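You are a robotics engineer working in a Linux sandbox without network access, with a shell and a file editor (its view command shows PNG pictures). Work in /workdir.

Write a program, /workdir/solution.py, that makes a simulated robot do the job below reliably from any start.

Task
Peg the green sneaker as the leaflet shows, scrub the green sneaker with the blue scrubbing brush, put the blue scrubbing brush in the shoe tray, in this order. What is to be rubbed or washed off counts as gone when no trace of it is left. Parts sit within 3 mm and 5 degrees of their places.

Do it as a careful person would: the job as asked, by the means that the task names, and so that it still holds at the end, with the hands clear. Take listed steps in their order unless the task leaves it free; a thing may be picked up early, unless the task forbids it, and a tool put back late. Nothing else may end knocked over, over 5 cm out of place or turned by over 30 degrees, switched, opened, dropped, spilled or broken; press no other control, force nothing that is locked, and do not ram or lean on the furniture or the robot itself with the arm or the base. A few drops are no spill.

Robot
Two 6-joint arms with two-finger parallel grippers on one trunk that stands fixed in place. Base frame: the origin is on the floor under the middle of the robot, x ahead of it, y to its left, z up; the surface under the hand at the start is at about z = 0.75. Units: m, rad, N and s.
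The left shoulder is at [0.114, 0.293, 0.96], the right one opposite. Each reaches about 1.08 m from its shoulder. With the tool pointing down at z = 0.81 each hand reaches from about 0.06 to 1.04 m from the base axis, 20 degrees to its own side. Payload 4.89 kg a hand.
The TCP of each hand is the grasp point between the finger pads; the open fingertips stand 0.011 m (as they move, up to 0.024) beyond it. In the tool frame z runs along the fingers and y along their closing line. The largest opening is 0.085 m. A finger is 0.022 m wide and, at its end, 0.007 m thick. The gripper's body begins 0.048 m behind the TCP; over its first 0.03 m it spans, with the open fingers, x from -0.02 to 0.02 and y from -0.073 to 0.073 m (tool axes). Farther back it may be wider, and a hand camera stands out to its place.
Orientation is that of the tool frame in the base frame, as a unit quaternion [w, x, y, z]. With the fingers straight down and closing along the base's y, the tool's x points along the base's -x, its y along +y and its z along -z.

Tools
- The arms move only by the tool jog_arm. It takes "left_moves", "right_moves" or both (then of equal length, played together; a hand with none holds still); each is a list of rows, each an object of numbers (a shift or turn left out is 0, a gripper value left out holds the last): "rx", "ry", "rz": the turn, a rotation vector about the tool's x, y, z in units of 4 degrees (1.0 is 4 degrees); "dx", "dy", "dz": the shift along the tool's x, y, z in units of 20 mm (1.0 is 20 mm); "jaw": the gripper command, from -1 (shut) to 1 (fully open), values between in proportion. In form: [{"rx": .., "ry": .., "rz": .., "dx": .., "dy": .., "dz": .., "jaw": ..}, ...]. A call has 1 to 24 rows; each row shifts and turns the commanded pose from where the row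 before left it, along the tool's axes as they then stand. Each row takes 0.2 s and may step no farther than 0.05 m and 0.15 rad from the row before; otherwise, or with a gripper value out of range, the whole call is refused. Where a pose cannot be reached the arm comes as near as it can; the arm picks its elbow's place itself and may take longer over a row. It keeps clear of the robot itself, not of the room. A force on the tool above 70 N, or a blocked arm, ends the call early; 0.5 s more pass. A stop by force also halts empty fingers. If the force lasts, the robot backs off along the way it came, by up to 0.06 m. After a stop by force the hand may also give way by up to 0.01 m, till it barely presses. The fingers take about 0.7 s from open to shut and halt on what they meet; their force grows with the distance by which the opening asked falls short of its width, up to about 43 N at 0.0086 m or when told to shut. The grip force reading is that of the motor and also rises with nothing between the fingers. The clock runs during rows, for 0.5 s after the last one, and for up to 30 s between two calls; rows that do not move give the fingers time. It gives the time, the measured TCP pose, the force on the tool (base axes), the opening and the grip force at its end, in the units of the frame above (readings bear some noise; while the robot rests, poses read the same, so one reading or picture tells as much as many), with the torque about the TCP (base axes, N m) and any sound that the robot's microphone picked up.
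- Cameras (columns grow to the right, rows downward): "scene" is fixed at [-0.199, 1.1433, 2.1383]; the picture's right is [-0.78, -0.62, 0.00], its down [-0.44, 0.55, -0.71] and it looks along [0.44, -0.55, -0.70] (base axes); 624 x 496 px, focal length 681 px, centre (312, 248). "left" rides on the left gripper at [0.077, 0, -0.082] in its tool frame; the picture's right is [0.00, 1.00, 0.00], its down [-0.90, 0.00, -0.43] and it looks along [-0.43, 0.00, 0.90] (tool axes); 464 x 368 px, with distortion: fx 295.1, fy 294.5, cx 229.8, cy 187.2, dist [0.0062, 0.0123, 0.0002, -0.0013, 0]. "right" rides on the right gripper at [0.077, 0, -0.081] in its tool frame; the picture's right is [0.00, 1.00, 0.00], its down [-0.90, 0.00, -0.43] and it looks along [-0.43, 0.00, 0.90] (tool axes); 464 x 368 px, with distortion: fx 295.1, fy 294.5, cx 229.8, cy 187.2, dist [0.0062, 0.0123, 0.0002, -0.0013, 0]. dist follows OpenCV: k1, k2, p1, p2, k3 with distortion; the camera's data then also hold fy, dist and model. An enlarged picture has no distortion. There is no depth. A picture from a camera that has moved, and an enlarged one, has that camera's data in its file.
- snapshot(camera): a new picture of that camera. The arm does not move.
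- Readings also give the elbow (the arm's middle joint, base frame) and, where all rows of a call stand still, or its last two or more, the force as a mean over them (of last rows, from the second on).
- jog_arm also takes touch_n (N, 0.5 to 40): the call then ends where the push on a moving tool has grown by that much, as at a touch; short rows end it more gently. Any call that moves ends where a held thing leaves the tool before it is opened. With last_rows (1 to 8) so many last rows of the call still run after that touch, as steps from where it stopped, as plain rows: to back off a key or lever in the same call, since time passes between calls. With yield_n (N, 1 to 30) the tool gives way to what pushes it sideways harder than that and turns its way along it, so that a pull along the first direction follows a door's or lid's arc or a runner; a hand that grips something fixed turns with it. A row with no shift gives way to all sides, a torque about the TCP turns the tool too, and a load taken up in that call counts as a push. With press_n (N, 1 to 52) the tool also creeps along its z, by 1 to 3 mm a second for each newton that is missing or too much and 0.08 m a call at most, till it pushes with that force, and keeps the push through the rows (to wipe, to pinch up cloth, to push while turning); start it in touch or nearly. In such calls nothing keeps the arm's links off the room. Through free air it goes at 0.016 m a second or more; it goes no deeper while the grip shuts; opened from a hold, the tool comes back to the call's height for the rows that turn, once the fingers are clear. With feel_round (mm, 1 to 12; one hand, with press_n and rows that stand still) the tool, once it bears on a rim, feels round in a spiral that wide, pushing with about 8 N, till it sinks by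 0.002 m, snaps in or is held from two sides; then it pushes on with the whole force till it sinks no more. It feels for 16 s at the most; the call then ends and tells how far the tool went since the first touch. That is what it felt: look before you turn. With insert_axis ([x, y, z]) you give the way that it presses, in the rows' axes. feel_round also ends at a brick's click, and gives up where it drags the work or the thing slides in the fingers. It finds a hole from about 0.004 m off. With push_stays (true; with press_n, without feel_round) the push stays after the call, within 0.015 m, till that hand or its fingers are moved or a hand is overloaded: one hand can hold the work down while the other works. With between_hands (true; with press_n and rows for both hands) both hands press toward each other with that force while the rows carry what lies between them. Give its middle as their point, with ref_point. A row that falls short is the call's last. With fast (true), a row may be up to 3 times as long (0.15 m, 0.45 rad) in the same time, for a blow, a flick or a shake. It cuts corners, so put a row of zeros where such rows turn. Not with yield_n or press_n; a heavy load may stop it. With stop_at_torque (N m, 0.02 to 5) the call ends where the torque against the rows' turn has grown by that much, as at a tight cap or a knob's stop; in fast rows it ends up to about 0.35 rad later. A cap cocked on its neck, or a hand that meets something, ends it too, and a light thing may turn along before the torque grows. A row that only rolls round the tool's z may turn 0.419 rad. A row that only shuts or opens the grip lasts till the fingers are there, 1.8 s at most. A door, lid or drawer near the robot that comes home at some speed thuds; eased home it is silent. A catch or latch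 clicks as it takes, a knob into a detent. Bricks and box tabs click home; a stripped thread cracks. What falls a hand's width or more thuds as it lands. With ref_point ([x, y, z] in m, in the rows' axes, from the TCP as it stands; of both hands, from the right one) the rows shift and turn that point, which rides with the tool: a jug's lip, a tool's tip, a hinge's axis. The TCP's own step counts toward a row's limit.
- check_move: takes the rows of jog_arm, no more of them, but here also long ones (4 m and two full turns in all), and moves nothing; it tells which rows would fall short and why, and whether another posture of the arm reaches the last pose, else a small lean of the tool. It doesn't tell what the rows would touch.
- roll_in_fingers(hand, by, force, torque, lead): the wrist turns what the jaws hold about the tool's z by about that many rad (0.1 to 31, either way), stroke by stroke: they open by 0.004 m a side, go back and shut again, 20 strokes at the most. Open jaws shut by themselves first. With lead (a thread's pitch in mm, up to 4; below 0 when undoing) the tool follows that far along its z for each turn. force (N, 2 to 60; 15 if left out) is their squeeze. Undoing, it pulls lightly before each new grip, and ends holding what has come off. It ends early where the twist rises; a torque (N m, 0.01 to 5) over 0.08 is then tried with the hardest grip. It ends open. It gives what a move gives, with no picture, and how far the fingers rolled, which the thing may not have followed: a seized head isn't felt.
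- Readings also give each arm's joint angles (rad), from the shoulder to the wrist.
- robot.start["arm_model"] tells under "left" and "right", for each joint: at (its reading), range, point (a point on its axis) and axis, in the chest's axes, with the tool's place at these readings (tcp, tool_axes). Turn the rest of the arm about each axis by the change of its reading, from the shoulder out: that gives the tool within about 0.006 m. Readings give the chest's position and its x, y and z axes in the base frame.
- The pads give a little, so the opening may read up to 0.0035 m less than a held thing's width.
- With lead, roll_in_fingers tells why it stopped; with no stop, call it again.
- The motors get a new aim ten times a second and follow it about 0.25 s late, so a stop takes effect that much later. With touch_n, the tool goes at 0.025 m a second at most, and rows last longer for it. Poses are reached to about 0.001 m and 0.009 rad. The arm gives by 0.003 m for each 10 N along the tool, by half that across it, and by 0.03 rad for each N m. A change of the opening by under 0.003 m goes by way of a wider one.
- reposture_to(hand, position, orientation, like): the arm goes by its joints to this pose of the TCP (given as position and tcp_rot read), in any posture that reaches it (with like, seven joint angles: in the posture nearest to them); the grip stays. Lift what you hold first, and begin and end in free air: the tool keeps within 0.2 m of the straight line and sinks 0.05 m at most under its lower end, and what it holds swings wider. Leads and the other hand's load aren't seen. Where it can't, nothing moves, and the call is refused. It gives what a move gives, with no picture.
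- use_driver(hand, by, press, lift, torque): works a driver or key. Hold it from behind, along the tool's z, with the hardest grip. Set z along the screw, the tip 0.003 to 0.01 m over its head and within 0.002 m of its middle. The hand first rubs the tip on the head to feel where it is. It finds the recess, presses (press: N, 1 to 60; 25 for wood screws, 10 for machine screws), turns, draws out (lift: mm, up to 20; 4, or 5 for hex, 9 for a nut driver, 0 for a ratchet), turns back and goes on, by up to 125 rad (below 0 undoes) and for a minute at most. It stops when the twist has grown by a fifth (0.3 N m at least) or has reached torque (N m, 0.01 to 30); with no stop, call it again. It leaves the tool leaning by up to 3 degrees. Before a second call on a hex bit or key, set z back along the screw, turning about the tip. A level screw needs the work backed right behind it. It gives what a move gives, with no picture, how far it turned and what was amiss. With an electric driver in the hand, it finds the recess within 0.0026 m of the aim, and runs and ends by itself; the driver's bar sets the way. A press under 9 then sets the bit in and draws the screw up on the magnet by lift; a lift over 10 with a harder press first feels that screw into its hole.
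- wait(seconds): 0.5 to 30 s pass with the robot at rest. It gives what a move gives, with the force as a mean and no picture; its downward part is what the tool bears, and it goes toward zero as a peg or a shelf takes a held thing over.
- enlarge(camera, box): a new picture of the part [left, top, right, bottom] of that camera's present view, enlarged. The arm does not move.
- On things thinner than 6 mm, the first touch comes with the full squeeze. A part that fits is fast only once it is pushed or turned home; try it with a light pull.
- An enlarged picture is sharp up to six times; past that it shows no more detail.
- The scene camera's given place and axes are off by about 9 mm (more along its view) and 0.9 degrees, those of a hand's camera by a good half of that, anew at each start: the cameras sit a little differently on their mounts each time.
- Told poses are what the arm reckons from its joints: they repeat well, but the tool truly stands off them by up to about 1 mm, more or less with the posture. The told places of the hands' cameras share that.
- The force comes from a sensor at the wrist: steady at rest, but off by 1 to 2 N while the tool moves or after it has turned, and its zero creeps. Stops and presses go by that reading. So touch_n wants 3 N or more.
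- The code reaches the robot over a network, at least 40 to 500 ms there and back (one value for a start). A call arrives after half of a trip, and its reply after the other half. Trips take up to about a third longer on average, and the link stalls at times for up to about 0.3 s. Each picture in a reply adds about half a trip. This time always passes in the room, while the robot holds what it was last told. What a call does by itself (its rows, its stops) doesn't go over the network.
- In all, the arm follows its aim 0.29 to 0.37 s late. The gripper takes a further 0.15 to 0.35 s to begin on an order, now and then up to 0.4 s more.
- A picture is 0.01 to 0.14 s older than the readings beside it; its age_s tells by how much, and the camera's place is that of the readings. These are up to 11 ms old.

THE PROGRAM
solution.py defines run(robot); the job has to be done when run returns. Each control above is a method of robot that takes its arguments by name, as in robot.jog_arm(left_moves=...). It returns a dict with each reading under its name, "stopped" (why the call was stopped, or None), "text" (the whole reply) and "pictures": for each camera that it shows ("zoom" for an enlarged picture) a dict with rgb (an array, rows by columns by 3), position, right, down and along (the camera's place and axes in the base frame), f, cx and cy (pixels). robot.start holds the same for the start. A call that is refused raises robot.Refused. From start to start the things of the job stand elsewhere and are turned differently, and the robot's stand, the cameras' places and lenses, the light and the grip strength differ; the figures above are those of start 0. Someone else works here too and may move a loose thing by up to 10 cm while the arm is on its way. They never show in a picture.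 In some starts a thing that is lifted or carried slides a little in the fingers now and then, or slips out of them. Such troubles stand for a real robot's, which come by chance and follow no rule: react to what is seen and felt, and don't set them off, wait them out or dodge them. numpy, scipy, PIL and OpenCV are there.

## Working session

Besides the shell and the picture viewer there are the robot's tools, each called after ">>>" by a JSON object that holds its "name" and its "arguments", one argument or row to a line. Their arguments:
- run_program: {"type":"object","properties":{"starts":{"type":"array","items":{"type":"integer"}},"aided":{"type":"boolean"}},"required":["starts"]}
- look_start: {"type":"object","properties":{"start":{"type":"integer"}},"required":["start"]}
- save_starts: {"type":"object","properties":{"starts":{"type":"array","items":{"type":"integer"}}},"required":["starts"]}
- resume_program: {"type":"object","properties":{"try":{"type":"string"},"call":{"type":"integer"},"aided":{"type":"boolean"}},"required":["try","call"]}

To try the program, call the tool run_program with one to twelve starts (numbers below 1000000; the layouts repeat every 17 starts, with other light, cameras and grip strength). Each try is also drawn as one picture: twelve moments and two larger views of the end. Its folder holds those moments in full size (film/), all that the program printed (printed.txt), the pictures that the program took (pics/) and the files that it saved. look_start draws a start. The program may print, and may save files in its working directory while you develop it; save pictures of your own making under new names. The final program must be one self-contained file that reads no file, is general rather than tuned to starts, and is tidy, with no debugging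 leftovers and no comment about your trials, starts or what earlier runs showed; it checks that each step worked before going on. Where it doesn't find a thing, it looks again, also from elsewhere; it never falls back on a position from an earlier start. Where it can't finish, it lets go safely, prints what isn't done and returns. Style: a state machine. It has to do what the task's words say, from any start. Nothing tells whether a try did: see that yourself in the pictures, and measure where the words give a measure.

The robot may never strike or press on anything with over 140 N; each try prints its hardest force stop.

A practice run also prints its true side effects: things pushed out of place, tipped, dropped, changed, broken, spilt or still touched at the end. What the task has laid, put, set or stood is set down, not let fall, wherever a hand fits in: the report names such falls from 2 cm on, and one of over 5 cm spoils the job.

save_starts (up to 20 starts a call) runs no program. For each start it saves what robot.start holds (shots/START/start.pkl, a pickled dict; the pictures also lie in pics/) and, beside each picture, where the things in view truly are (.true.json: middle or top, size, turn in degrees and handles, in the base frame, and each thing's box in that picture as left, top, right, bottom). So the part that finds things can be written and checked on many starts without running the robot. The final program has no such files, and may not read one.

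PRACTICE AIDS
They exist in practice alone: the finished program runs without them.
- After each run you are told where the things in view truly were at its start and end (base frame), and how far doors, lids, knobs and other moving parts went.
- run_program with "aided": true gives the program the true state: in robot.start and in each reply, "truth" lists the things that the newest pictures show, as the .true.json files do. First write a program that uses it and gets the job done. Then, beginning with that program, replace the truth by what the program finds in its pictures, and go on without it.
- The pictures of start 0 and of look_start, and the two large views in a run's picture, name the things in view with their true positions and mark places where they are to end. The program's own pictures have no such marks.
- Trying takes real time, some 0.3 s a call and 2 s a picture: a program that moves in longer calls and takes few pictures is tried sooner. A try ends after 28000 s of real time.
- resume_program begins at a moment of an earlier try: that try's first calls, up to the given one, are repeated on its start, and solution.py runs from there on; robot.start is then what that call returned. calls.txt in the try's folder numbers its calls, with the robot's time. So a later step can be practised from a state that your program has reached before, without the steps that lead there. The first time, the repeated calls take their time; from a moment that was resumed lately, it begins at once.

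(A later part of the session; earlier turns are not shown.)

```bash
cd /workdir/dev; cat src/b_shapes.py src/c_vision.py; cat lib.py ed.py
```

```text
# ---------------------------------------------------------------- what the things look like

# A tint weighs the square roots of red, green and blue so that an edge of the thing reads about 1.
GREEN, RED, BLUE = (-8, 8, 0), (5, -5, 0), (-4, 0, 4)
YELLOW, PALE_BLUE = (1.5, 3, -4.5), (-2, 0, 5)
LIGHT, DARK = (2, 2, 2), (-2.5, -1.5, -0.5)

# lines: edges on the surface, with the tint on their left as seen from above;
# bodies: convex parts whose outline shows; probes: pairs of points, the first richer in the tint;
# base: the height at which it lies; cell, yaws: the search's grid; step: the edges' sampling;
# need: the share of edges that must be found. Each frame has its origin under the thing's middle.
Shape = namedtuple("Shape", "lines bodies probes base cell yaws step need plain", defaults=[None])

# How far a fit may leave its start: shifts and turns in the thing's own axes.
LYING = (30, 30, 1, 0.3, 0.3, 15)


def dot_probes(x, y, z, radius, tint):
    return [((x, y, z), tuple(point), tint) for point in ring(x, y, z, radius, 4)[:4]]


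def side_probes(lines, margin, step):
    probes = []
    for line, tint in lines:
        path = resample(line, step)
        for a, b in zip(path, path[1:]):
            middle = np.r_[(a + b)[:2] / 2, 10 * np.round((a + b)[2] / 20)]
            left = np.cross((0, 0, 1), b - a) * margin / norm((b - a)[:2])
            probes.append((middle + left, middle - left, tint))
    return probes


def rim_lines(length, width, z):
    """The straight parts of a tray's outer edge."""
    x, y = length / 2, width / 2
    return [(np.array(line) * (side, side, 1), LIGHT) for side in (1, -1)
            for line in ([(18 - x, -y, z), (x - 18, -y, z)], [(x, 18 - y, z), (x, y - 18, z)])]


# The cradle: x runs from heel to toe, y away from the fence.
SOCKETS = {"heel": (-163.0, -22.8), "lace": (4.4, 44.8), "toe": (163.7, -55.0)}
SOCKET_TOP = 23.0
CRADLE = Shape(
    lines=rim_lines(390.3, 230.7, 22.3) + [(ring(x, y, SOCKET_TOP, 5.8), DARK) for x, y in SOCKETS.values()] * 2,
    bodies=[(box((-133.7, 133.7), (-99.7, -90.5), (4.5, 59)), BLUE)],
    probes=[((x, -96, 55), (x, -96 + side, 55), BLUE) for x in (-125, -60, 60, 125) for side in (-45, 45)]
    + [((x, -96, 55), (1.3 * x, -96, 55), BLUE) for x in (-128, 128, -122, 122)]
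    + side_probes(rim_lines(390, 230, 20), 7, 70),
    base=TABLE, cell=4, yaws=np.arange(-180, 180, 3), step=4, need=0.6)

# A bar lies along x and has a hole near each end.
BAR_BODY = box((-83, 83), (-15, 15), (0, 18))
BAR = Shape(
    lines=[(ring(x, 0, 18.4, 3.5), DARK) for x in (-55, 55)] * 4,
    bodies=[(BAR_BODY, DARK)],
    probes=[probe for x in (-55, 55) for probe in dot_probes(x, 0, 18, 9, DARK)] * 2
    + [((x, 0, 18), (x, side, 18), DARK) for x in (-70, -20, 20, 70) for side in (-24, 24)],
    base=TABLE + 4, cell=1.5, yaws=np.arange(0, 180, 2), step=6, need=0.62,
    plain=box((-75, -68, *range(-42, 43, 7), 68, 75), (-9, 0, 9), (18,)))

# A peg's frame is at its shoulder, over the pin.
PEG_BODY = np.concatenate([ring(0, 0, z, radius, 24) for z, radius in ((1, 10.8), (67.5, 10.8), (70.5, 9))])
PEG = Shape(
    lines=[], bodies=[(PEG_BODY, YELLOW)],
    probes=[((0, 0, z), tuple(point), YELLOW) for z in (5, 35, 65) for point in ring(0, 0, z, 22, 4)[:4]]
    + [((0, 0, 65), (0, 0, 110), YELLOW), ((0, 0, 5), (0, 0, -45), YELLOW)] * 2,
    base=TABLE + 26, cell=3, yaws=[0], step=3, need=0.62)

# The sneaker lies on its side: x runs to the toe, y from the sole to the collar.
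SNEAKER_LINES = [
    ([(129.3, -62.7, 88), (119.3, -65.3, 95), (104.3, -68.7, 102), (79.3, -72.9, 107.5), (50, -75.3, 109),
      (19, -75.3, 104), (-21, -75.3, 92), (-61, -75.3, 84), (-101, -75.3, 80), (-121, -75.3, 74.5),
      (-136, -75.3, 66)], RED),
    ([(-139, -52, 61), (-121, -52.3, 72), (-101, -52.2, 77), (-51, -52.1, 83)], GREEN),
    ([(-54.7, -45.5, 84.5), (-88.2, -20.7, 82), (-100.7, -13.9, 80.5), (-120.7, -4.9, 73.5),
      (-136.7, -2.8, 61.5)], GREEN),
    ([(-136, 12, 58), (-121, 12.5, 71), (-101, 10.6, 79), (-75.7, 10.9, 84), (-45.7, 17.5, 85),
      (-28.7, 13.6, 83.5), (-0.7, -3.6, 89), (17.6, -16.2, 95.5), (25.2, -25.5, 99.5), (21.4, -49.5, 101)], GREEN),
    ([(25, -52.5, 102), (59, -52.4, 106), (84.3, -48.9, 103.5), (104.3, -45.8, 98.5), (119.3, -42.4, 91)], GREEN),
    ([(-61.8, 77.5, 89), (-63.2, 68.9, 89.5), (-85.9, 62, 87.5), (-106.1, 52.4, 80.5)], GREEN)]
SNEAKER = Shape(
    lines=SNEAKER_LINES, bodies=[],
    probes=side_probes(SNEAKER_LINES[1:], 7, 35)
    + [((x, y, 80), (-40, -8, 80), GREEN) for x, y in ((-50, 35), (-55, 60), (-75, 50))],
    base=TABLE + 4, cell=3, yaws=np.arange(-180, 180, 3), step=3, need=0.55)

# The brush lies with its bristles up or down; x runs from the head to the tail.
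BRUSH_SIDE = np.array([(-117.5, 0, 8), (-113, 12, 8), (-99, 22, 7), (-79, 24.5, 5), (-60, 20.3, 4), (-45, 11.3, 5),
                       (-20, 8.3, 6), (10, 9.6, 6), (40, 11, 6), (90, 7.6, 6), (112.5, 7.5, 6), (118, 0, 7)])
BRUSH_HEAD = -79.0
FLIP = shift(z=30) @ turn(x=180)


def brush_shape(side, tint, need):
    lines = [(side[::-1], tint), (side * (1, -1, 1), tint)]
    height = 10 * round(side[6, 2] / 10)
    probes = [((x, 0, height), (x, y, height), BLUE) for x in (-25, 15, 55) for y in (-20, 20)]
    return Shape(lines=lines, bodies=[], probes=probes + side_probes(lines, 6, 35),
                 base=TABLE, cell=3, yaws=np.arange(-180, 180, 3), step=3, need=need)


BRUSH_UP = brush_shape(BRUSH_SIDE, PALE_BLUE, 0.68)
BRUSH_DOWN = brush_shape(apply(FLIP, BRUSH_SIDE * (1, -1, 1)), (-6, 0, 6), 0.6)

TRAY = Shape(
    lines=rim_lines(341, 211, 12.5), bodies=[], probes=side_probes(rim_lines(341, 211, 12.5), 8, 45),
    base=TABLE, cell=4, yaws=np.arange(0, 180, 3), step=6, need=0.55)


# ---------------------------------------------------------------- seeing

def camera_pose(picture):
    axes = np.column_stack([picture[key] for key in ("right", "down", "along")])
    return frame(Rotation.from_matrix(axes).as_matrix(), 1000 * np.asarray(picture["position"]))


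def finger_outlines(gap):
    """Convex bodies in the tool frame that cover the fingers and their links."""
    half = gap / 2
    tip = np.interp(gap, (0, 45, 85), (24, 21, 10))
    finger = np.r_[box((-12, 12), (half - 1, half + 9), (tip,)),
                   box((-14, 14), (half - 1, half + 20), (tip - 42,))]
    links = np.r_[box((-16, 16), (half - 1, half + 34), (tip - 42,)), box((-21, 21), (0, 70), (-55,))]
    return [body * (1, side, 1) for body in (finger, links) for side in (1, -1)]


class View:
    """One picture of a hand camera, with what the fingers hide marked as unseen."""

    def __init__(self, picture, correction, mount, gap, hidden=()):
        self.told = camera_pose(picture)
        self.pose = self.told @ correction
        self.tool = self.told @ inv(mount)
        self.rgb = picture["rgb"]
        self.matrix = np.array([[picture["f"], 0, picture["cx"] - 0.5],
                                [0, picture.get("fy", picture["f"]), picture["cy"] - 0.5], [0, 0, 1]])
        self.dist = np.asarray(picture.get("dist", np.zeros(5)), float)
        self.free = np.full(self.rgb.shape[:2], 255, np.uint8)
        for body in [*finger_outlines(gap), *hidden]:
            pixels = self.project(apply(self.tool, body))
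            cv2.fillConvexPoly(self.free, cv2.convexHull(pixels.astype(np.int32)), 0)
        self.image = cv2.GaussianBlur(np.sqrt(self.rgb.astype(np.float32) / 255), (0, 0), 0.7)
        self.image[self.free == 0] = np.nan

    def depth(self, points):
        return np.maximum((points - self.pose[:3, 3]) @ self.pose[:3, 2], 5.0)

    def project(self, points):
        flat = (points - self.pose[:3, 3]) @ self.pose[:3, :2] / self.depth(points)[..., None]
        x, y = flat[..., 0], flat[..., 1]
        k1, k2, p1, p2 = self.dist[:4]
        r = np.minimum(x * x + y * y, 1.5)
        gain = 1 + k1 * r + k2 * r * r
        flat = np.stack([x * gain + 2 * p1 * x * y + p2 * (r + 2 * x * x),
                         y * gain + 2 * p2 * x * y + p1 * (r + 2 * y * y)], -1)
        return flat * np.diag(self.matrix)[:2] + self.matrix[:2, 2]

    def sample(self, pixels):
        """Colours at a 2-D array of pixels; NaN where nothing is seen."""
        return cv2.remap(self.image, pixels.astype(np.float32), None, cv2.INTER_LINEAR,
                         borderValue=(np.nan,) * 3)


def calibrate(views):
    """The camera's true pose on its mount, from the features that pairs of views share."""
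    sift = cv2.SIFT_create(contrastThreshold=0.015, enable_precise_upscale=True)
    rays, marks = [], []
    for view in views:
        grey = cv2.createCLAHE(2.0, (4, 4)).apply(cv2.cvtColor(view.rgb, cv2.COLOR_RGB2GRAY))
        keys, mark = sift.detectAndCompute(grey, cv2.erode(view.free, np.ones((15, 15))))
        flat = cv2.undistortPoints(np.array([[key.pt] for key in keys]), view.matrix, view.dist)
        rays.append(np.c_[flat[:, 0], np.ones(len(keys))])
        marks.append(np.sqrt(mark / mark.sum(1, keepdims=True)))
    pairs = []
    for i, j in itertools.combinations(range(len(views)), 2):
        gap = np.sqrt(np.maximum(2 - 2 * marks[i] @ marks[j].T, 0))
        best, (first, second) = gap.argmin(1), np.sort(gap, 1)[:, :2].T
        good = np.flatnonzero((first < 0.8 * second) & (gap.argmin(0)[best] == np.arange(len(best))))
        pairs += [np.r_[i, j, rays[i][k], rays[j][best[k]]] for k in good]
    pairs = np.array(pairs)
    told = np.array([view.told for view in views])

    def misses(step, pairs):
        """By how many pixels each pair of rays fails to meet, and how far off it does."""
        one, two = (told @ twist(step))[pairs[:, :2].astype(int).T]
        a = np.einsum("nij,nj->ni", one[:, :3, :3], pairs[:, 2:5] / norm(pairs[:, 2:5], axis=1)[:, None])
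        b = np.einsum("nij,nj->ni", two[:, :3, :3], pairs[:, 5:8] / norm(pairs[:, 5:8], axis=1)[:, None])
        base, normal = two[:, :3, 3] - one[:, :3, 3], np.cross(a, b)
        spread = np.hypot(norm(np.cross(base, a), axis=1), norm(np.cross(base, b), axis=1))
        reach = (np.cross(base, b) * normal).sum(1) / ((normal ** 2).sum(1) + 1e-12)
        return views[0].matrix[0, 0] * (base * normal).sum(1) / (spread + 1e-9), reach

    step = np.zeros(6)
    for limit, scale in ((15, 3), (4, 1), (1.5, 0.4)):
        miss, reach = misses(step, pairs)
        kept = pairs[(abs(miss) < limit) & (reach > 150) & (reach < 650)]
        _, group, size = np.unique(kept[:, :2] @ (100, 1), return_inverse=True, return_counts=True)
        weight = np.sqrt(np.minimum(1, 60 / size[group]))
        step = least_squares(
            lambda s: np.r_[weight * np.arcsinh(misses(s, kept)[0] / scale), s / (8, 8, 8, 1, 1, 1)], step).x
    return twist(step), len(kept)


def edge_samples(view, shape, pose):
    """Points on the shape's edges, the picture's directions across them, and their tints."""
    paths = [(resample(line, shape.step), tint) for line, tint in shape.lines]
    for body, tint in shape.bodies:
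        hull = cv2.convexHull(view.project(apply(pose, body)).astype(np.float32),
                              clockwise=True, returnPoints=False)[:, 0]
        paths.append((resample(body[np.r_[hull, hull[0]]], shape.step), tint))
    points = np.concatenate([(path[1:] + path[:-1]) / 2 for path, _ in paths])
    along = np.concatenate([np.diff(view.project(apply(pose, path)), axis=0) for path, _ in paths])
    tints = np.concatenate([np.tile(tint, (len(path) - 1, 1)) for path, tint in paths])
    return points, along[:, ::-1] * (1, -1) / (norm(along, axis=1)[:, None] + 1e-9), tints


def find_edges(view, shape, pose, reach):
    """For each sample in view: its point, normal, edge pixel, edge strength and pixels per mm."""
    points, normals, tints = edge_samples(view, shape, pose)
    pixels = view.project(apply(pose, points))
    scale = view.matrix[0, 0] / view.depth(apply(pose, points))
    span = np.maximum(reach * scale, 2.0)[:, None]
    width = np.maximum(0.7 * scale, 1.5)[:, None]
    offsets = span * np.linspace(-1, 1, 41)
    before, after = (view.sample(pixels[:, None] + (offsets + side)[..., None] * normals[:, None])
                     for side in (-width, width))
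    rise = np.einsum("nmc,nc->nm", after - before, tints)
    seen = np.isfinite(rise[:, 20])
    rise = np.fmax(rise, 0)
    near = (rise * np.exp(-0.7 * (offsets / span) ** 2)).argmax(1)
    peak = np.where(abs(np.arange(41) - near[:, None]) <= 1.5 * width / span * 20, rise, 0)
    strength = peak.max(1)
    peak = np.maximum(peak - 0.75 * strength[:, None], 0) + 1e-12
    found = pixels + normals * ((peak * offsets).sum(1) / peak.sum(1))[:, None]
    return [column[seen] for column in (points, normals, found, strength, scale)]


def fit(views, shape, start, slack=LYING, reach=6.0, in_view=0.4):
    """Refine a pose on the edges. Returns it and the share of edges that bear it out."""
    def errors(step, edges):
        pose = start @ twist(step)
        return np.concatenate([((view.project(apply(pose, points)) - found) * normals).sum(1)
                               / np.maximum(0.5 * scale, 0.7)
                               for view, (points, normals, found, _, scale) in zip(views, edges)])

    step = np.zeros(6)
    for span in np.geomspace(reach, 2.0, 8):
        edges = [find_edges(view, shape, start @ twist(step), span) for view in views]
        strength = np.concatenate([edge[3] for edge in edges])
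        if len(strength) < 12:
            return start, 0.0
        for _ in range(3):
            error = errors(step, edges)
            slope = np.column_stack([errors(step + nudge, edges) - error for nudge in 0.01 * np.eye(6)]) / 0.01
            weight = np.clip(2 * strength - 0.3, 0, 1) / (1 + (error / (0.5 * span)) ** 2) ** 2
            prior = 4 / np.square(slack)
            step = step - np.linalg.solve(slope.T @ (weight[:, None] * slope) + np.diag(prior),
                                          slope.T @ (weight * error) + prior * step)
    pose = start @ twist(step)
    total = sum(len(edge_samples(view, shape, pose)[0]) for view in views)
    borne = (strength > 0.25) & (abs(errors(step, edges)) < 2.0)
    return pose, borne.sum() / max(len(borne), in_view * total)


def search(view, shape, centre, span, count=4):
    """Rough poses, best first, at which the shape's probes respond within span of a place."""
    cell = shape.cell
    places = np.array([probe[:2] for probe in shape.probes], float)
    size = 2 * int(span / cell) + 1
    rim = int(norm(places[..., :2], axis=2).max() / cell) + 2
    axis = cell * (np.arange(size + 2 * rim) - size // 2 - rim)
    layers = {}

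    def layer(place, tint):
        key = (round(place[2]), tint)
        if key not in layers:
            grid = np.stack(np.meshgrid(axis, axis, [place[2]], indexing="ij"), -1)[:, :, 0]
            layers[key] = view.sample(view.project(grid + (*centre[:2, 3], shape.base))) @ np.float32(tint)
        i, j = rim + np.round(place[:2] / cell).astype(int)
        return layers[key][i:i + size, j:j + size]

    best, best_yaw = np.zeros((2, size, size), np.float32)
    for yaw in shape.yaws:
        score = sum(np.minimum(np.fmax(layer(inner, probe[2]) - layer(outer, probe[2]), 0), 0.7)
                    for (inner, outer), probe in zip(apply(turn(z=yaw), places), shape.probes))
        best_yaw[score > best] = yaw
        best = np.maximum(best, score)
    best, poses = cv2.GaussianBlur(best, (0, 0), 0.7), []
    for _ in range(count):
        i, j = np.unravel_index(best.argmax(), best.shape)
        if best[i, j] < 0.25 * len(places):
            break
        x, y = centre[:2, 3] + axis[[rim + i, rim + j]]
        poses.append(shift(x, y, shape.base) @ turn(z=best_yaw[i, j]))
        cv2.circle(best, (int(j), int(i)), int(18 / cell), 0, -1)
    return poses


def is_plain(view, shape, pose):
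    """Whether the part of a thing that has no marks shows none."""
    if shape.plain is None:
        return True
    colours = view.sample(view.project(apply(pose, shape.plain))[None])[0]
    colours = colours[np.isfinite(colours[:, 0])]
    return len(colours) > 10 and np.percentile(abs(colours - np.median(colours, 0)).max(1), 85) < 0.06


def detect(view, shape, centre, span, count=4):
    """The poses of all things of a shape that the view shows near a place, best first."""
    found = []
    fits = [fit([view], shape, rough, reach=shape.cell + 5, in_view=0.8)
            for rough in search(view, shape, centre, span, count)]
    for pose, share in sorted(fits, key=lambda entry: -entry[1]):
        if share >= shape.need and is_plain(view, shape, pose) and all(apart(pose, other) > 20 for other in found):
            found.append(pose)
    return found


import glob,pickle,os,sys,time
exec(''.join(open(f).read() for f in sorted(glob.glob('/workdir/dev/src/[a-d]_*.py'))))
from data import load,SUR,mont,things
np.set_printoptions(precision=2,suppress=True,linewidth=170)
MOUNT=frame(np.array([[0,1,0],[-0.9028,0,-0.43],[-0.43,0,0.9028]]).T,(76.8,0,-82))
def mk(p,corr=np.eye(4),gap=85,hidden=()): return View(p,corr,MOUNT,gap,hidden)
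def draw(view,shape,pose,im=None,sc=2,col=(255,0,255)):
    if im is None:
        im=view.rgb.copy(); c,_=cv2.findContours(255-view.free,cv2.RETR_LIST,cv2.CHAIN_APPROX_NONE); cv2.drawContours(im,c,-1,(255,0,0),1)
        im=cv2.resize(im,None,fx=sc,fy=sc,interpolation=cv2.INTER_CUBIC)
    if shape is not None:
      P,N,T=edge_samples(view,shape,pose)
      for u in view.project(apply(pose,P)): cv2.circle(im,tuple(((u+0.5)*sc-0.5).round().astype(int).tolist()),0 if sc<2 else 1,col,-1)
    return im
def tpose(t,z,dyaw=0): return shift(t['centre'][0]*1000,t['centre'][1]*1000,z)@turn(z=t['yaw']+dyaw)
def cals():
    if os.path.exists('/workdir/dev/cal2.pkl'): return pickle.load(open('/workdir/dev/cal2.pkl','rb'))
    C={}
    for d in SUR:
        S=load(d); C[d]=dict(l=calibrate([mk(S[k]) for k in 'o0 o1 s0 s1 s2 s3 s4 s5 s6 s7 c0 c1 c2 r0 r2'.split()])[0],r=calibrate([mk(S['b%d'%k]) for k in range(6)])[0])
    pickle.dump(C,open('/workdir/dev/cal2.pkl','wb')); return C
def vload(run,n,pre='v'):
    d=pickle.load(open('/workdir/runs/%s/%s%04d.pkl'%(run,pre,n),'rb')); p=dict(d['pic']); p['rgb']=cv2.imdecode(p['rgb'],1); v=View(p,d['corr'],d['mount'],d['gap']); v.truth=d['truth']; return v
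def vfits(run,n): return [f for f in pickle.load(open('/workdir/runs/%s/fits.pkl'%run,'rb')) if f[0]==n]
def vshow(run,n,sc=1,qmin=0.0):
    v=vload(run,n); im=draw(v,None,None,sc=sc); F=vfits(run,n)
    for name in {f[1] for f in F}:
        best=max(f[4] for f in F if f[1]==name)
        for f in F:
            if f[1]==name and f[4]>=max(qmin,min(best,0.65)) and name!='?': draw(v,globals()[name],f[3],im,sc)
    cv2.putText(im,'%s %d'%(run[-7:],n),(3,12),0,0.45,(255,255,0)); return im
class F:
    def __init__(s,name): import glob; s.p=glob.glob('/workdir/dev/src/%s_*.py'%name)[0]; s.s=open(s.p).read()
    def rep(s,a,b):
        assert s.s.count(a)==1,(a,s.s.count(a)); s.s=s.s.replace(a,b); open(s.p,'w').write(s.s); return s
    def between(s,a,b,new):
        i=s.s.index(a); j=s.s.index(b,i); s.s=s.s[:i]+new+s.s[j:]; open(s.p,'w').write(s.s); return s
```

```bash
cd /workdir; ls runs | tail -8; cut -c1-230 runs/019_start34/log.txt | grep -v "snapshot" | tail -75
```

```text
018_start34
018_start35
018_start36
018_start37
019_start34
019_start35
019_start36
019_start37
  19   25.3      fit PEG (888.7 283.1 776.1 | yaw -2.7 tilt 0.0) q 1.00 d [-6.3 -6.9  0.1 -0.   0.  -2.7]
  19   25.3      fit PEG (894.8 218.4 775.9 | yaw 2.1 tilt 0.1) q 1.00 d [-9.2 -8.6 -0.1  0.  -0.   2.1]
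  19   25.3      detect PEG 3
  20   27.4    jog l 1  -0.05882352941176472 [843.4 169.9 998.1] F [0.0, -0.3, 0.0] M [0.07, 0.02, -0.01] gap 0.04 0.1  
  21   31.0    jog l 14   [790.  208.6 856.6] F [0.4, -1.0, -0.4] M [0.0, 0.13, 0.04] gap 0.04 0.2  
  22   31.0      fit BAR (789.1 208.2 753.1 | yaw 95.5 tilt 0.1) q 0.80 d [-0.3  0.6 -0.6  0.  -0.1  0. ]
  23   32.5    jog l 3   [788.8 208.3 825.8] F [-0.3, -1.3, -0.7] M [0.07, 0.01, 0.04] gap 0.04 0.1  
  24   35.2    jog l 10 {'touch_n': 5}  [789.8 208.2 780.6] F [0.1, 0.0, 0.5] M [-0.01, 0.02, -0.01] gap 0.04 0.0  
  25   36.8    jog l 1  -1.0 [789.6 208.1 780.8] F [-0.7, -0.4, 0.6] M [0.03, 0.03, 0.02] gap 0.0299 39.5  
  26   38.1    jog l 3   [789.5 208.4 800.8] F [0.2, -0.1, -1.5] M [0.0, 0.03, -0.02] gap 0.0299 39.6  
  27   43.0    jog l 21   [614.9  63.9 815.8] F [0.2, 0.9, -0.1] M [-0.01, -0.01, -0.03] gap 0.0299 39.8  
  28   43.0      in_hand BAR (614.8 63.9 785.4 | yaw 0.0 tilt 0.3) q 0.86 of 1 slid [ 0.3 -0.1  2.6 -0.1  0.   0. ]
  29   44.1    jog l 1   [614.9  63.7 803.7] F [0.4, 1.1, -0.1] M [-0.04, 0.02, -0.02] gap 0.0299 40.1  
  30   45.9    jog l 5 {'touch_n': 6}  [615.7  64.  784.8] F [-0.3, -0.2, -1.0] M [0.04, -0.06, 0.0] gap 0.0299 39.7 stopped in row 5 (left hand): the force on the tool changed by as much as was asked; the commanded pose now li {'
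  31   47.9    jog l 6 {'press_n': 12, 'insert_axis': [0.0, 0.0, 1.0]}  [615.6  63.9 784.5] F [-3.4, 1.0, 9.4] M [0.08, -0.38, 0.08] gap 0.0299 39.6  
  32   50.0    jog l 1  0.03529411764705892 [615.5  63.9 784.5] F [-0.2, -0.5, -0.4] M [0.09, -0.05, -0.01] gap 0.044 0.0  
  33   51.2    jog l 2   [615.2  64.2 819.6] F [-0.1, -0.1, -0.3] M [0.03, -0.03, -0.01] gap 0.044 0.0  
  34   52.1    jog l 1   [616.2  63.2 825.2] F [-0.9, 0.0, -0.9] M [0.01, -0.11, -0.01] gap 0.044 0.0  
  34   52.1 STATE bars
  35   53.9    jog l 5   [ 634.5  113.8 1007.5] F [-0.6, -0.4, -0.5] M [0.06, -0.09, -0.02] gap 0.044 0.0  
  36   53.9      fit CRADLE (615.6 128.5 749.8 | yaw -89.9 tilt 0.1) q 0.53 d [ 2.5 -3.7 -0.2 -0.  -0.1  0.1]
  36   53.9      detect CRADLE 0
  37   55.8    jog l 4   [ 538.3  124.3 1075.7] F [-0.1, -0.5, -0.9] M [0.05, 0.01, -0.01] gap 0.044 0.1  
  38   55.8      fit CRADLE (615.2 114.5 750.6 | yaw -90.0 tilt 0.1) q 0.87 d [ 0.5  3.9  0.6  0.1 -0.1  0. ]
  38   55.8      detect CRADLE 1
  38   55.8      fit BAR (615.9 63.6 754.7 | yaw 0.0 tilt 0.1) q 0.94 d [ 0.7  0.2  0.   0.  -0.   0. ]
  38   55.8      fit BAR (610.9 217.1 754.5 | yaw 1.9 tilt 0.1) q 0.14 d [-4.2  2.6 -0.  -0.   0.   1.9]
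  39   58.6    jog l 8   [843.3 169.4 998.9] F [-0.1, -0.3, -0.9] M [0.06, -0.02, -0.01] gap 0.044 0.1  
  40   58.6      fit BAR (843.0 213.5 753.6 | yaw 95.3 tilt 0.0) q 0.86 d [-0.  -0.5 -0.4  0.   0.   1.3]
  40   58.6      fit BAR (931.9 271.0 754.4 | yaw 89.7 tilt 0.1) q 0.50 d [ 0.5 -0.9  0.4  0.  -0.1 -0.3]
  40   58.6      detect BAR 1
  40   58.6      fit PEG (888.8 283.0 776.1 | yaw 1.1 tilt 0.1) q 1.00 d [-3.2 -4.   0.1  0.   0.1  1.1]
  40   58.6      fit PEG (900.3 153.4 776.0 | yaw -0.5 tilt 0.0) q 1.00 d [ 5.3  4.4 -0.  -0.  -0.  -0.5]
  40   58.6      fit PEG (888.8 283.0 776.1 | yaw 1.1 tilt 0.1) q 1.00 d [11.8  8.   0.1  0.   0.1  1.1]
  40   58.6      fit PEG (894.8 218.2 776.0 | yaw -0.1 tilt 0.0) q 1.00 d [ 5.8  6.2 -0.   0.  -0.  -0.1]
  40   58.6      fit PEG (900.4 153.7 775.9 | yaw -6.3 tilt 0.0) q 1.00 d [-9.6 -7.3 -0.1  0.  -0.  -6.3]
  40   58.6      detect PEG 3
  41   60.9    jog l 1  -0.05882352941176472 [843.4 169.4 998.2] F [-0.2, 0.0, -0.7] M [0.02, -0.01, 0.0] gap 0.04 0.0  
  42   64.4    jog l 14   [836.7 245.8 856.6] F [-0.8, -0.8, -0.7] M [0.0, -0.06, 0.03] gap 0.04 0.0  
  43   64.4      fit BAR (842.7 213.3 753.1 | yaw 95.4 tilt 0.0) q 0.84 d [-0.1  0.3 -0.4 -0.  -0.   0.1]
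  44   65.9    jog l 3   [836.1 245.4 825.9] F [0.0, -1.1, -0.4] M [0.03, 0.05, 0.03] gap 0.04 0.1  
  45   68.7    jog l 10 {'touch_n': 5}  [836.1 245.6 785.9] F [-0.3, 0.5, -1.3] M [-0.05, -0.07, -0.01] gap 0.04 0.2 stopped in row 10 (left hand): the force on the tool changed by as much as was asked; the commanded pose now l {'
  46   70.1    jog l 1  -1.0 [835.9 245.5 786.6] F [0.5, 0.5, 0.0] M [-0.17, -0.05, 0.06] gap 0.0304 39.6  
  47   71.2    jog l 2   [836.  245.5 805.5] F [0.1, 0.2, -2.3] M [0.01, -0.01, -0.03] gap 0.0304 39.9  
  48   76.1    jog l 21   [582.9 213.5 822.7] F [-0.2, 0.8, -0.9] M [0.02, -0.04, -0.02] gap 0.0299 39.7  
  49   76.1      in_hand BAR (615.3 213.2 785.7 | yaw 0.4 tilt 4.5) q 1.00 of 1 slid [-2.5  0.1  0.7  0.1  4.6 -0.2]
  50   77.4    jog l 2   [580.  213.5 808.1] F [-0.3, 1.1, -0.4] M [-0.01, -0.04, -0.03] gap 0.0299 40.1  
  51   78.9    jog l 5 {'touch_n': 6}  [580.2 213.9 799.6] F [-0.1, 0.0, -1.7] M [-0.01, 0.01, -0.03] gap 0.0299 39.7 stopped in row 4 (left hand): the force on the tool changed by as much as was asked; the commanded pose now li {
  52   98.6    jog l 4 {'press_n': 12, 'feel_round': 3, 'insert_axis': [0.08, -0.0, 1.0]}  [579.3 214.7 787.3] F [2.2, -5.0, 7.8] M [-0.14, 0.08, 0.36] gap 0.0299 39.1  {'the left tool went since the first touch': [-0.0009, 0.0003
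  53  100.5    jog l 6 {'press_n': 12, 'insert_axis': [0.08, -0.0, 1.0]}  [579.3 214.7 787.2] F [2.0, -6.0, 13.1] M [-0.17, 0.52, 0.22] gap 0.0299 39.8  
  54  102.7    jog l 1  0.03529411764705892 [579.2 214.7 787.2] F [0.3, 0.1, -0.4] M [0.0, 0.05, -0.01] gap 0.044 0.0  
  55  103.8    jog l 2   [579.1 216.7 822.2] F [-0.2, 0.3, -1.1] M [-0.05, -0.04, -0.03] gap 0.044 0.1  
  56  104.8    jog l 1   [579.1 214.4 826.8] F [0.2, 0.3, -0.6] M [-0.03, 0.02, -0.01] gap 0.044 0.0  
  56  104.8 STATE bars
  57  106.7    jog l 6   [ 633.2  115.  1007.9] F [0.0, -0.2, -0.5] M [0.01, 0.02, -0.02] gap 0.044 0.1  
  58  106.7      fit CRADLE (614.7 114.6 749.5 | yaw -89.8 tilt 0.0) q 0.88 d [-0.1 -4.5 -0.5 -0.  -0.   0.2]
  58  106.7      detect CRADLE 1
  58  106.7      fit BAR (615.1 63.2 753.5 | yaw 0.3 tilt 0.0) q 0.84 d [ 0.2 -0.4  0.   0.1  0.   0.1]
  58  106.7      fit BAR (613.8 214.9 753.4 | yaw -0.6 tilt 0.0) q 0.84 d [-0.5  0.3 -0.  -0.  -0.  -0.8]
  58  106.7 STATE lay_sneaker
  59  109.3    jog l 7   [ 675.6  421.  1047.7] F [0.1, 0.0, -0.3] M [0.01, 0.0, -0.03] gap 0.044 0.1  
  60  109.3      fit SNEAKER (660.3 445.9 754.3 | yaw 0.0 tilt 0.1) q 0.89 d [-4.7  1.9  0.3 -0.   0.1  0. ]
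  60  109.3      fit SNEAKER (660.2 445.9 754.3 | yaw 0.0 tilt 0.1) q 0.89 d [13.2 -1.1  0.3 -0.   0.1  0. ]
  60  109.3      detect SNEAKER 1
  61  111.5    jog l 1  1.0 [ 675.7  420.3 1047.6] F [0.1, -0.2, -0.6] M [0.04, 0.02, -0.01] gap 0.0851 0.0  
  62  113.0    jog l 4   [740.5 399.5 927.9] F [0.3, 0.1, 0.2] M [-0.03, 0.06, 0.0] gap 0.0851 0.2  
  63  113.0      fit SNEAKER (659.9 445.9 754.3 | yaw -0.1 tilt 0.1) q 0.80 d [-0.3  0.  -0.  -0.   0.  -0.1]
  64  114.5    jog l 3   [740.4 399.5 878.4] F [0.3, -0.1, 0.2] M [0.0, 0.05, 0.0] gap 0.0851 0.0  
  65  117.9    jog l 13 {'touch_n': 5}  [740.5 400.  818.2] F [0.1, 0.5, -0.2] M [-0.08, 0.01, 0.0] gap 0.0851 0.1  
  66  119.8    jog l 1  -1.0 [740.4 399.9 819.9] F [-0.8, -0.3, 3.8] M [0.01, 0.0, 0.01] gap 0.0704 38.6  
  67  125.4    jog l 24   [565.4  33.8 893.1] F [0.2, -0.6, -4.7] M [-0.42, 0.1, 0.04] gap 0.068 39.1  
  68  126.3    jog l 1   [565.4  33.8 882.5] F [-0.1, -1.0, -4.9] M [-0.38, 0.06, 0.04] gap 0.068 39.0  
  69  129.1    jog l 12 {'touch_n': 4}  [564.4  32.9 844. ] F [-0.1, -0.1, -4.1] M [-0.32, -0.01, 0.01] gap 0.068 38.2 stopped in row 11 (left hand): the force on the tool changed by as much as was asked; the commanded pose now l 
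  69  129.1 SETBACK the sneaker met something over the bars
  69  129.1 END
```

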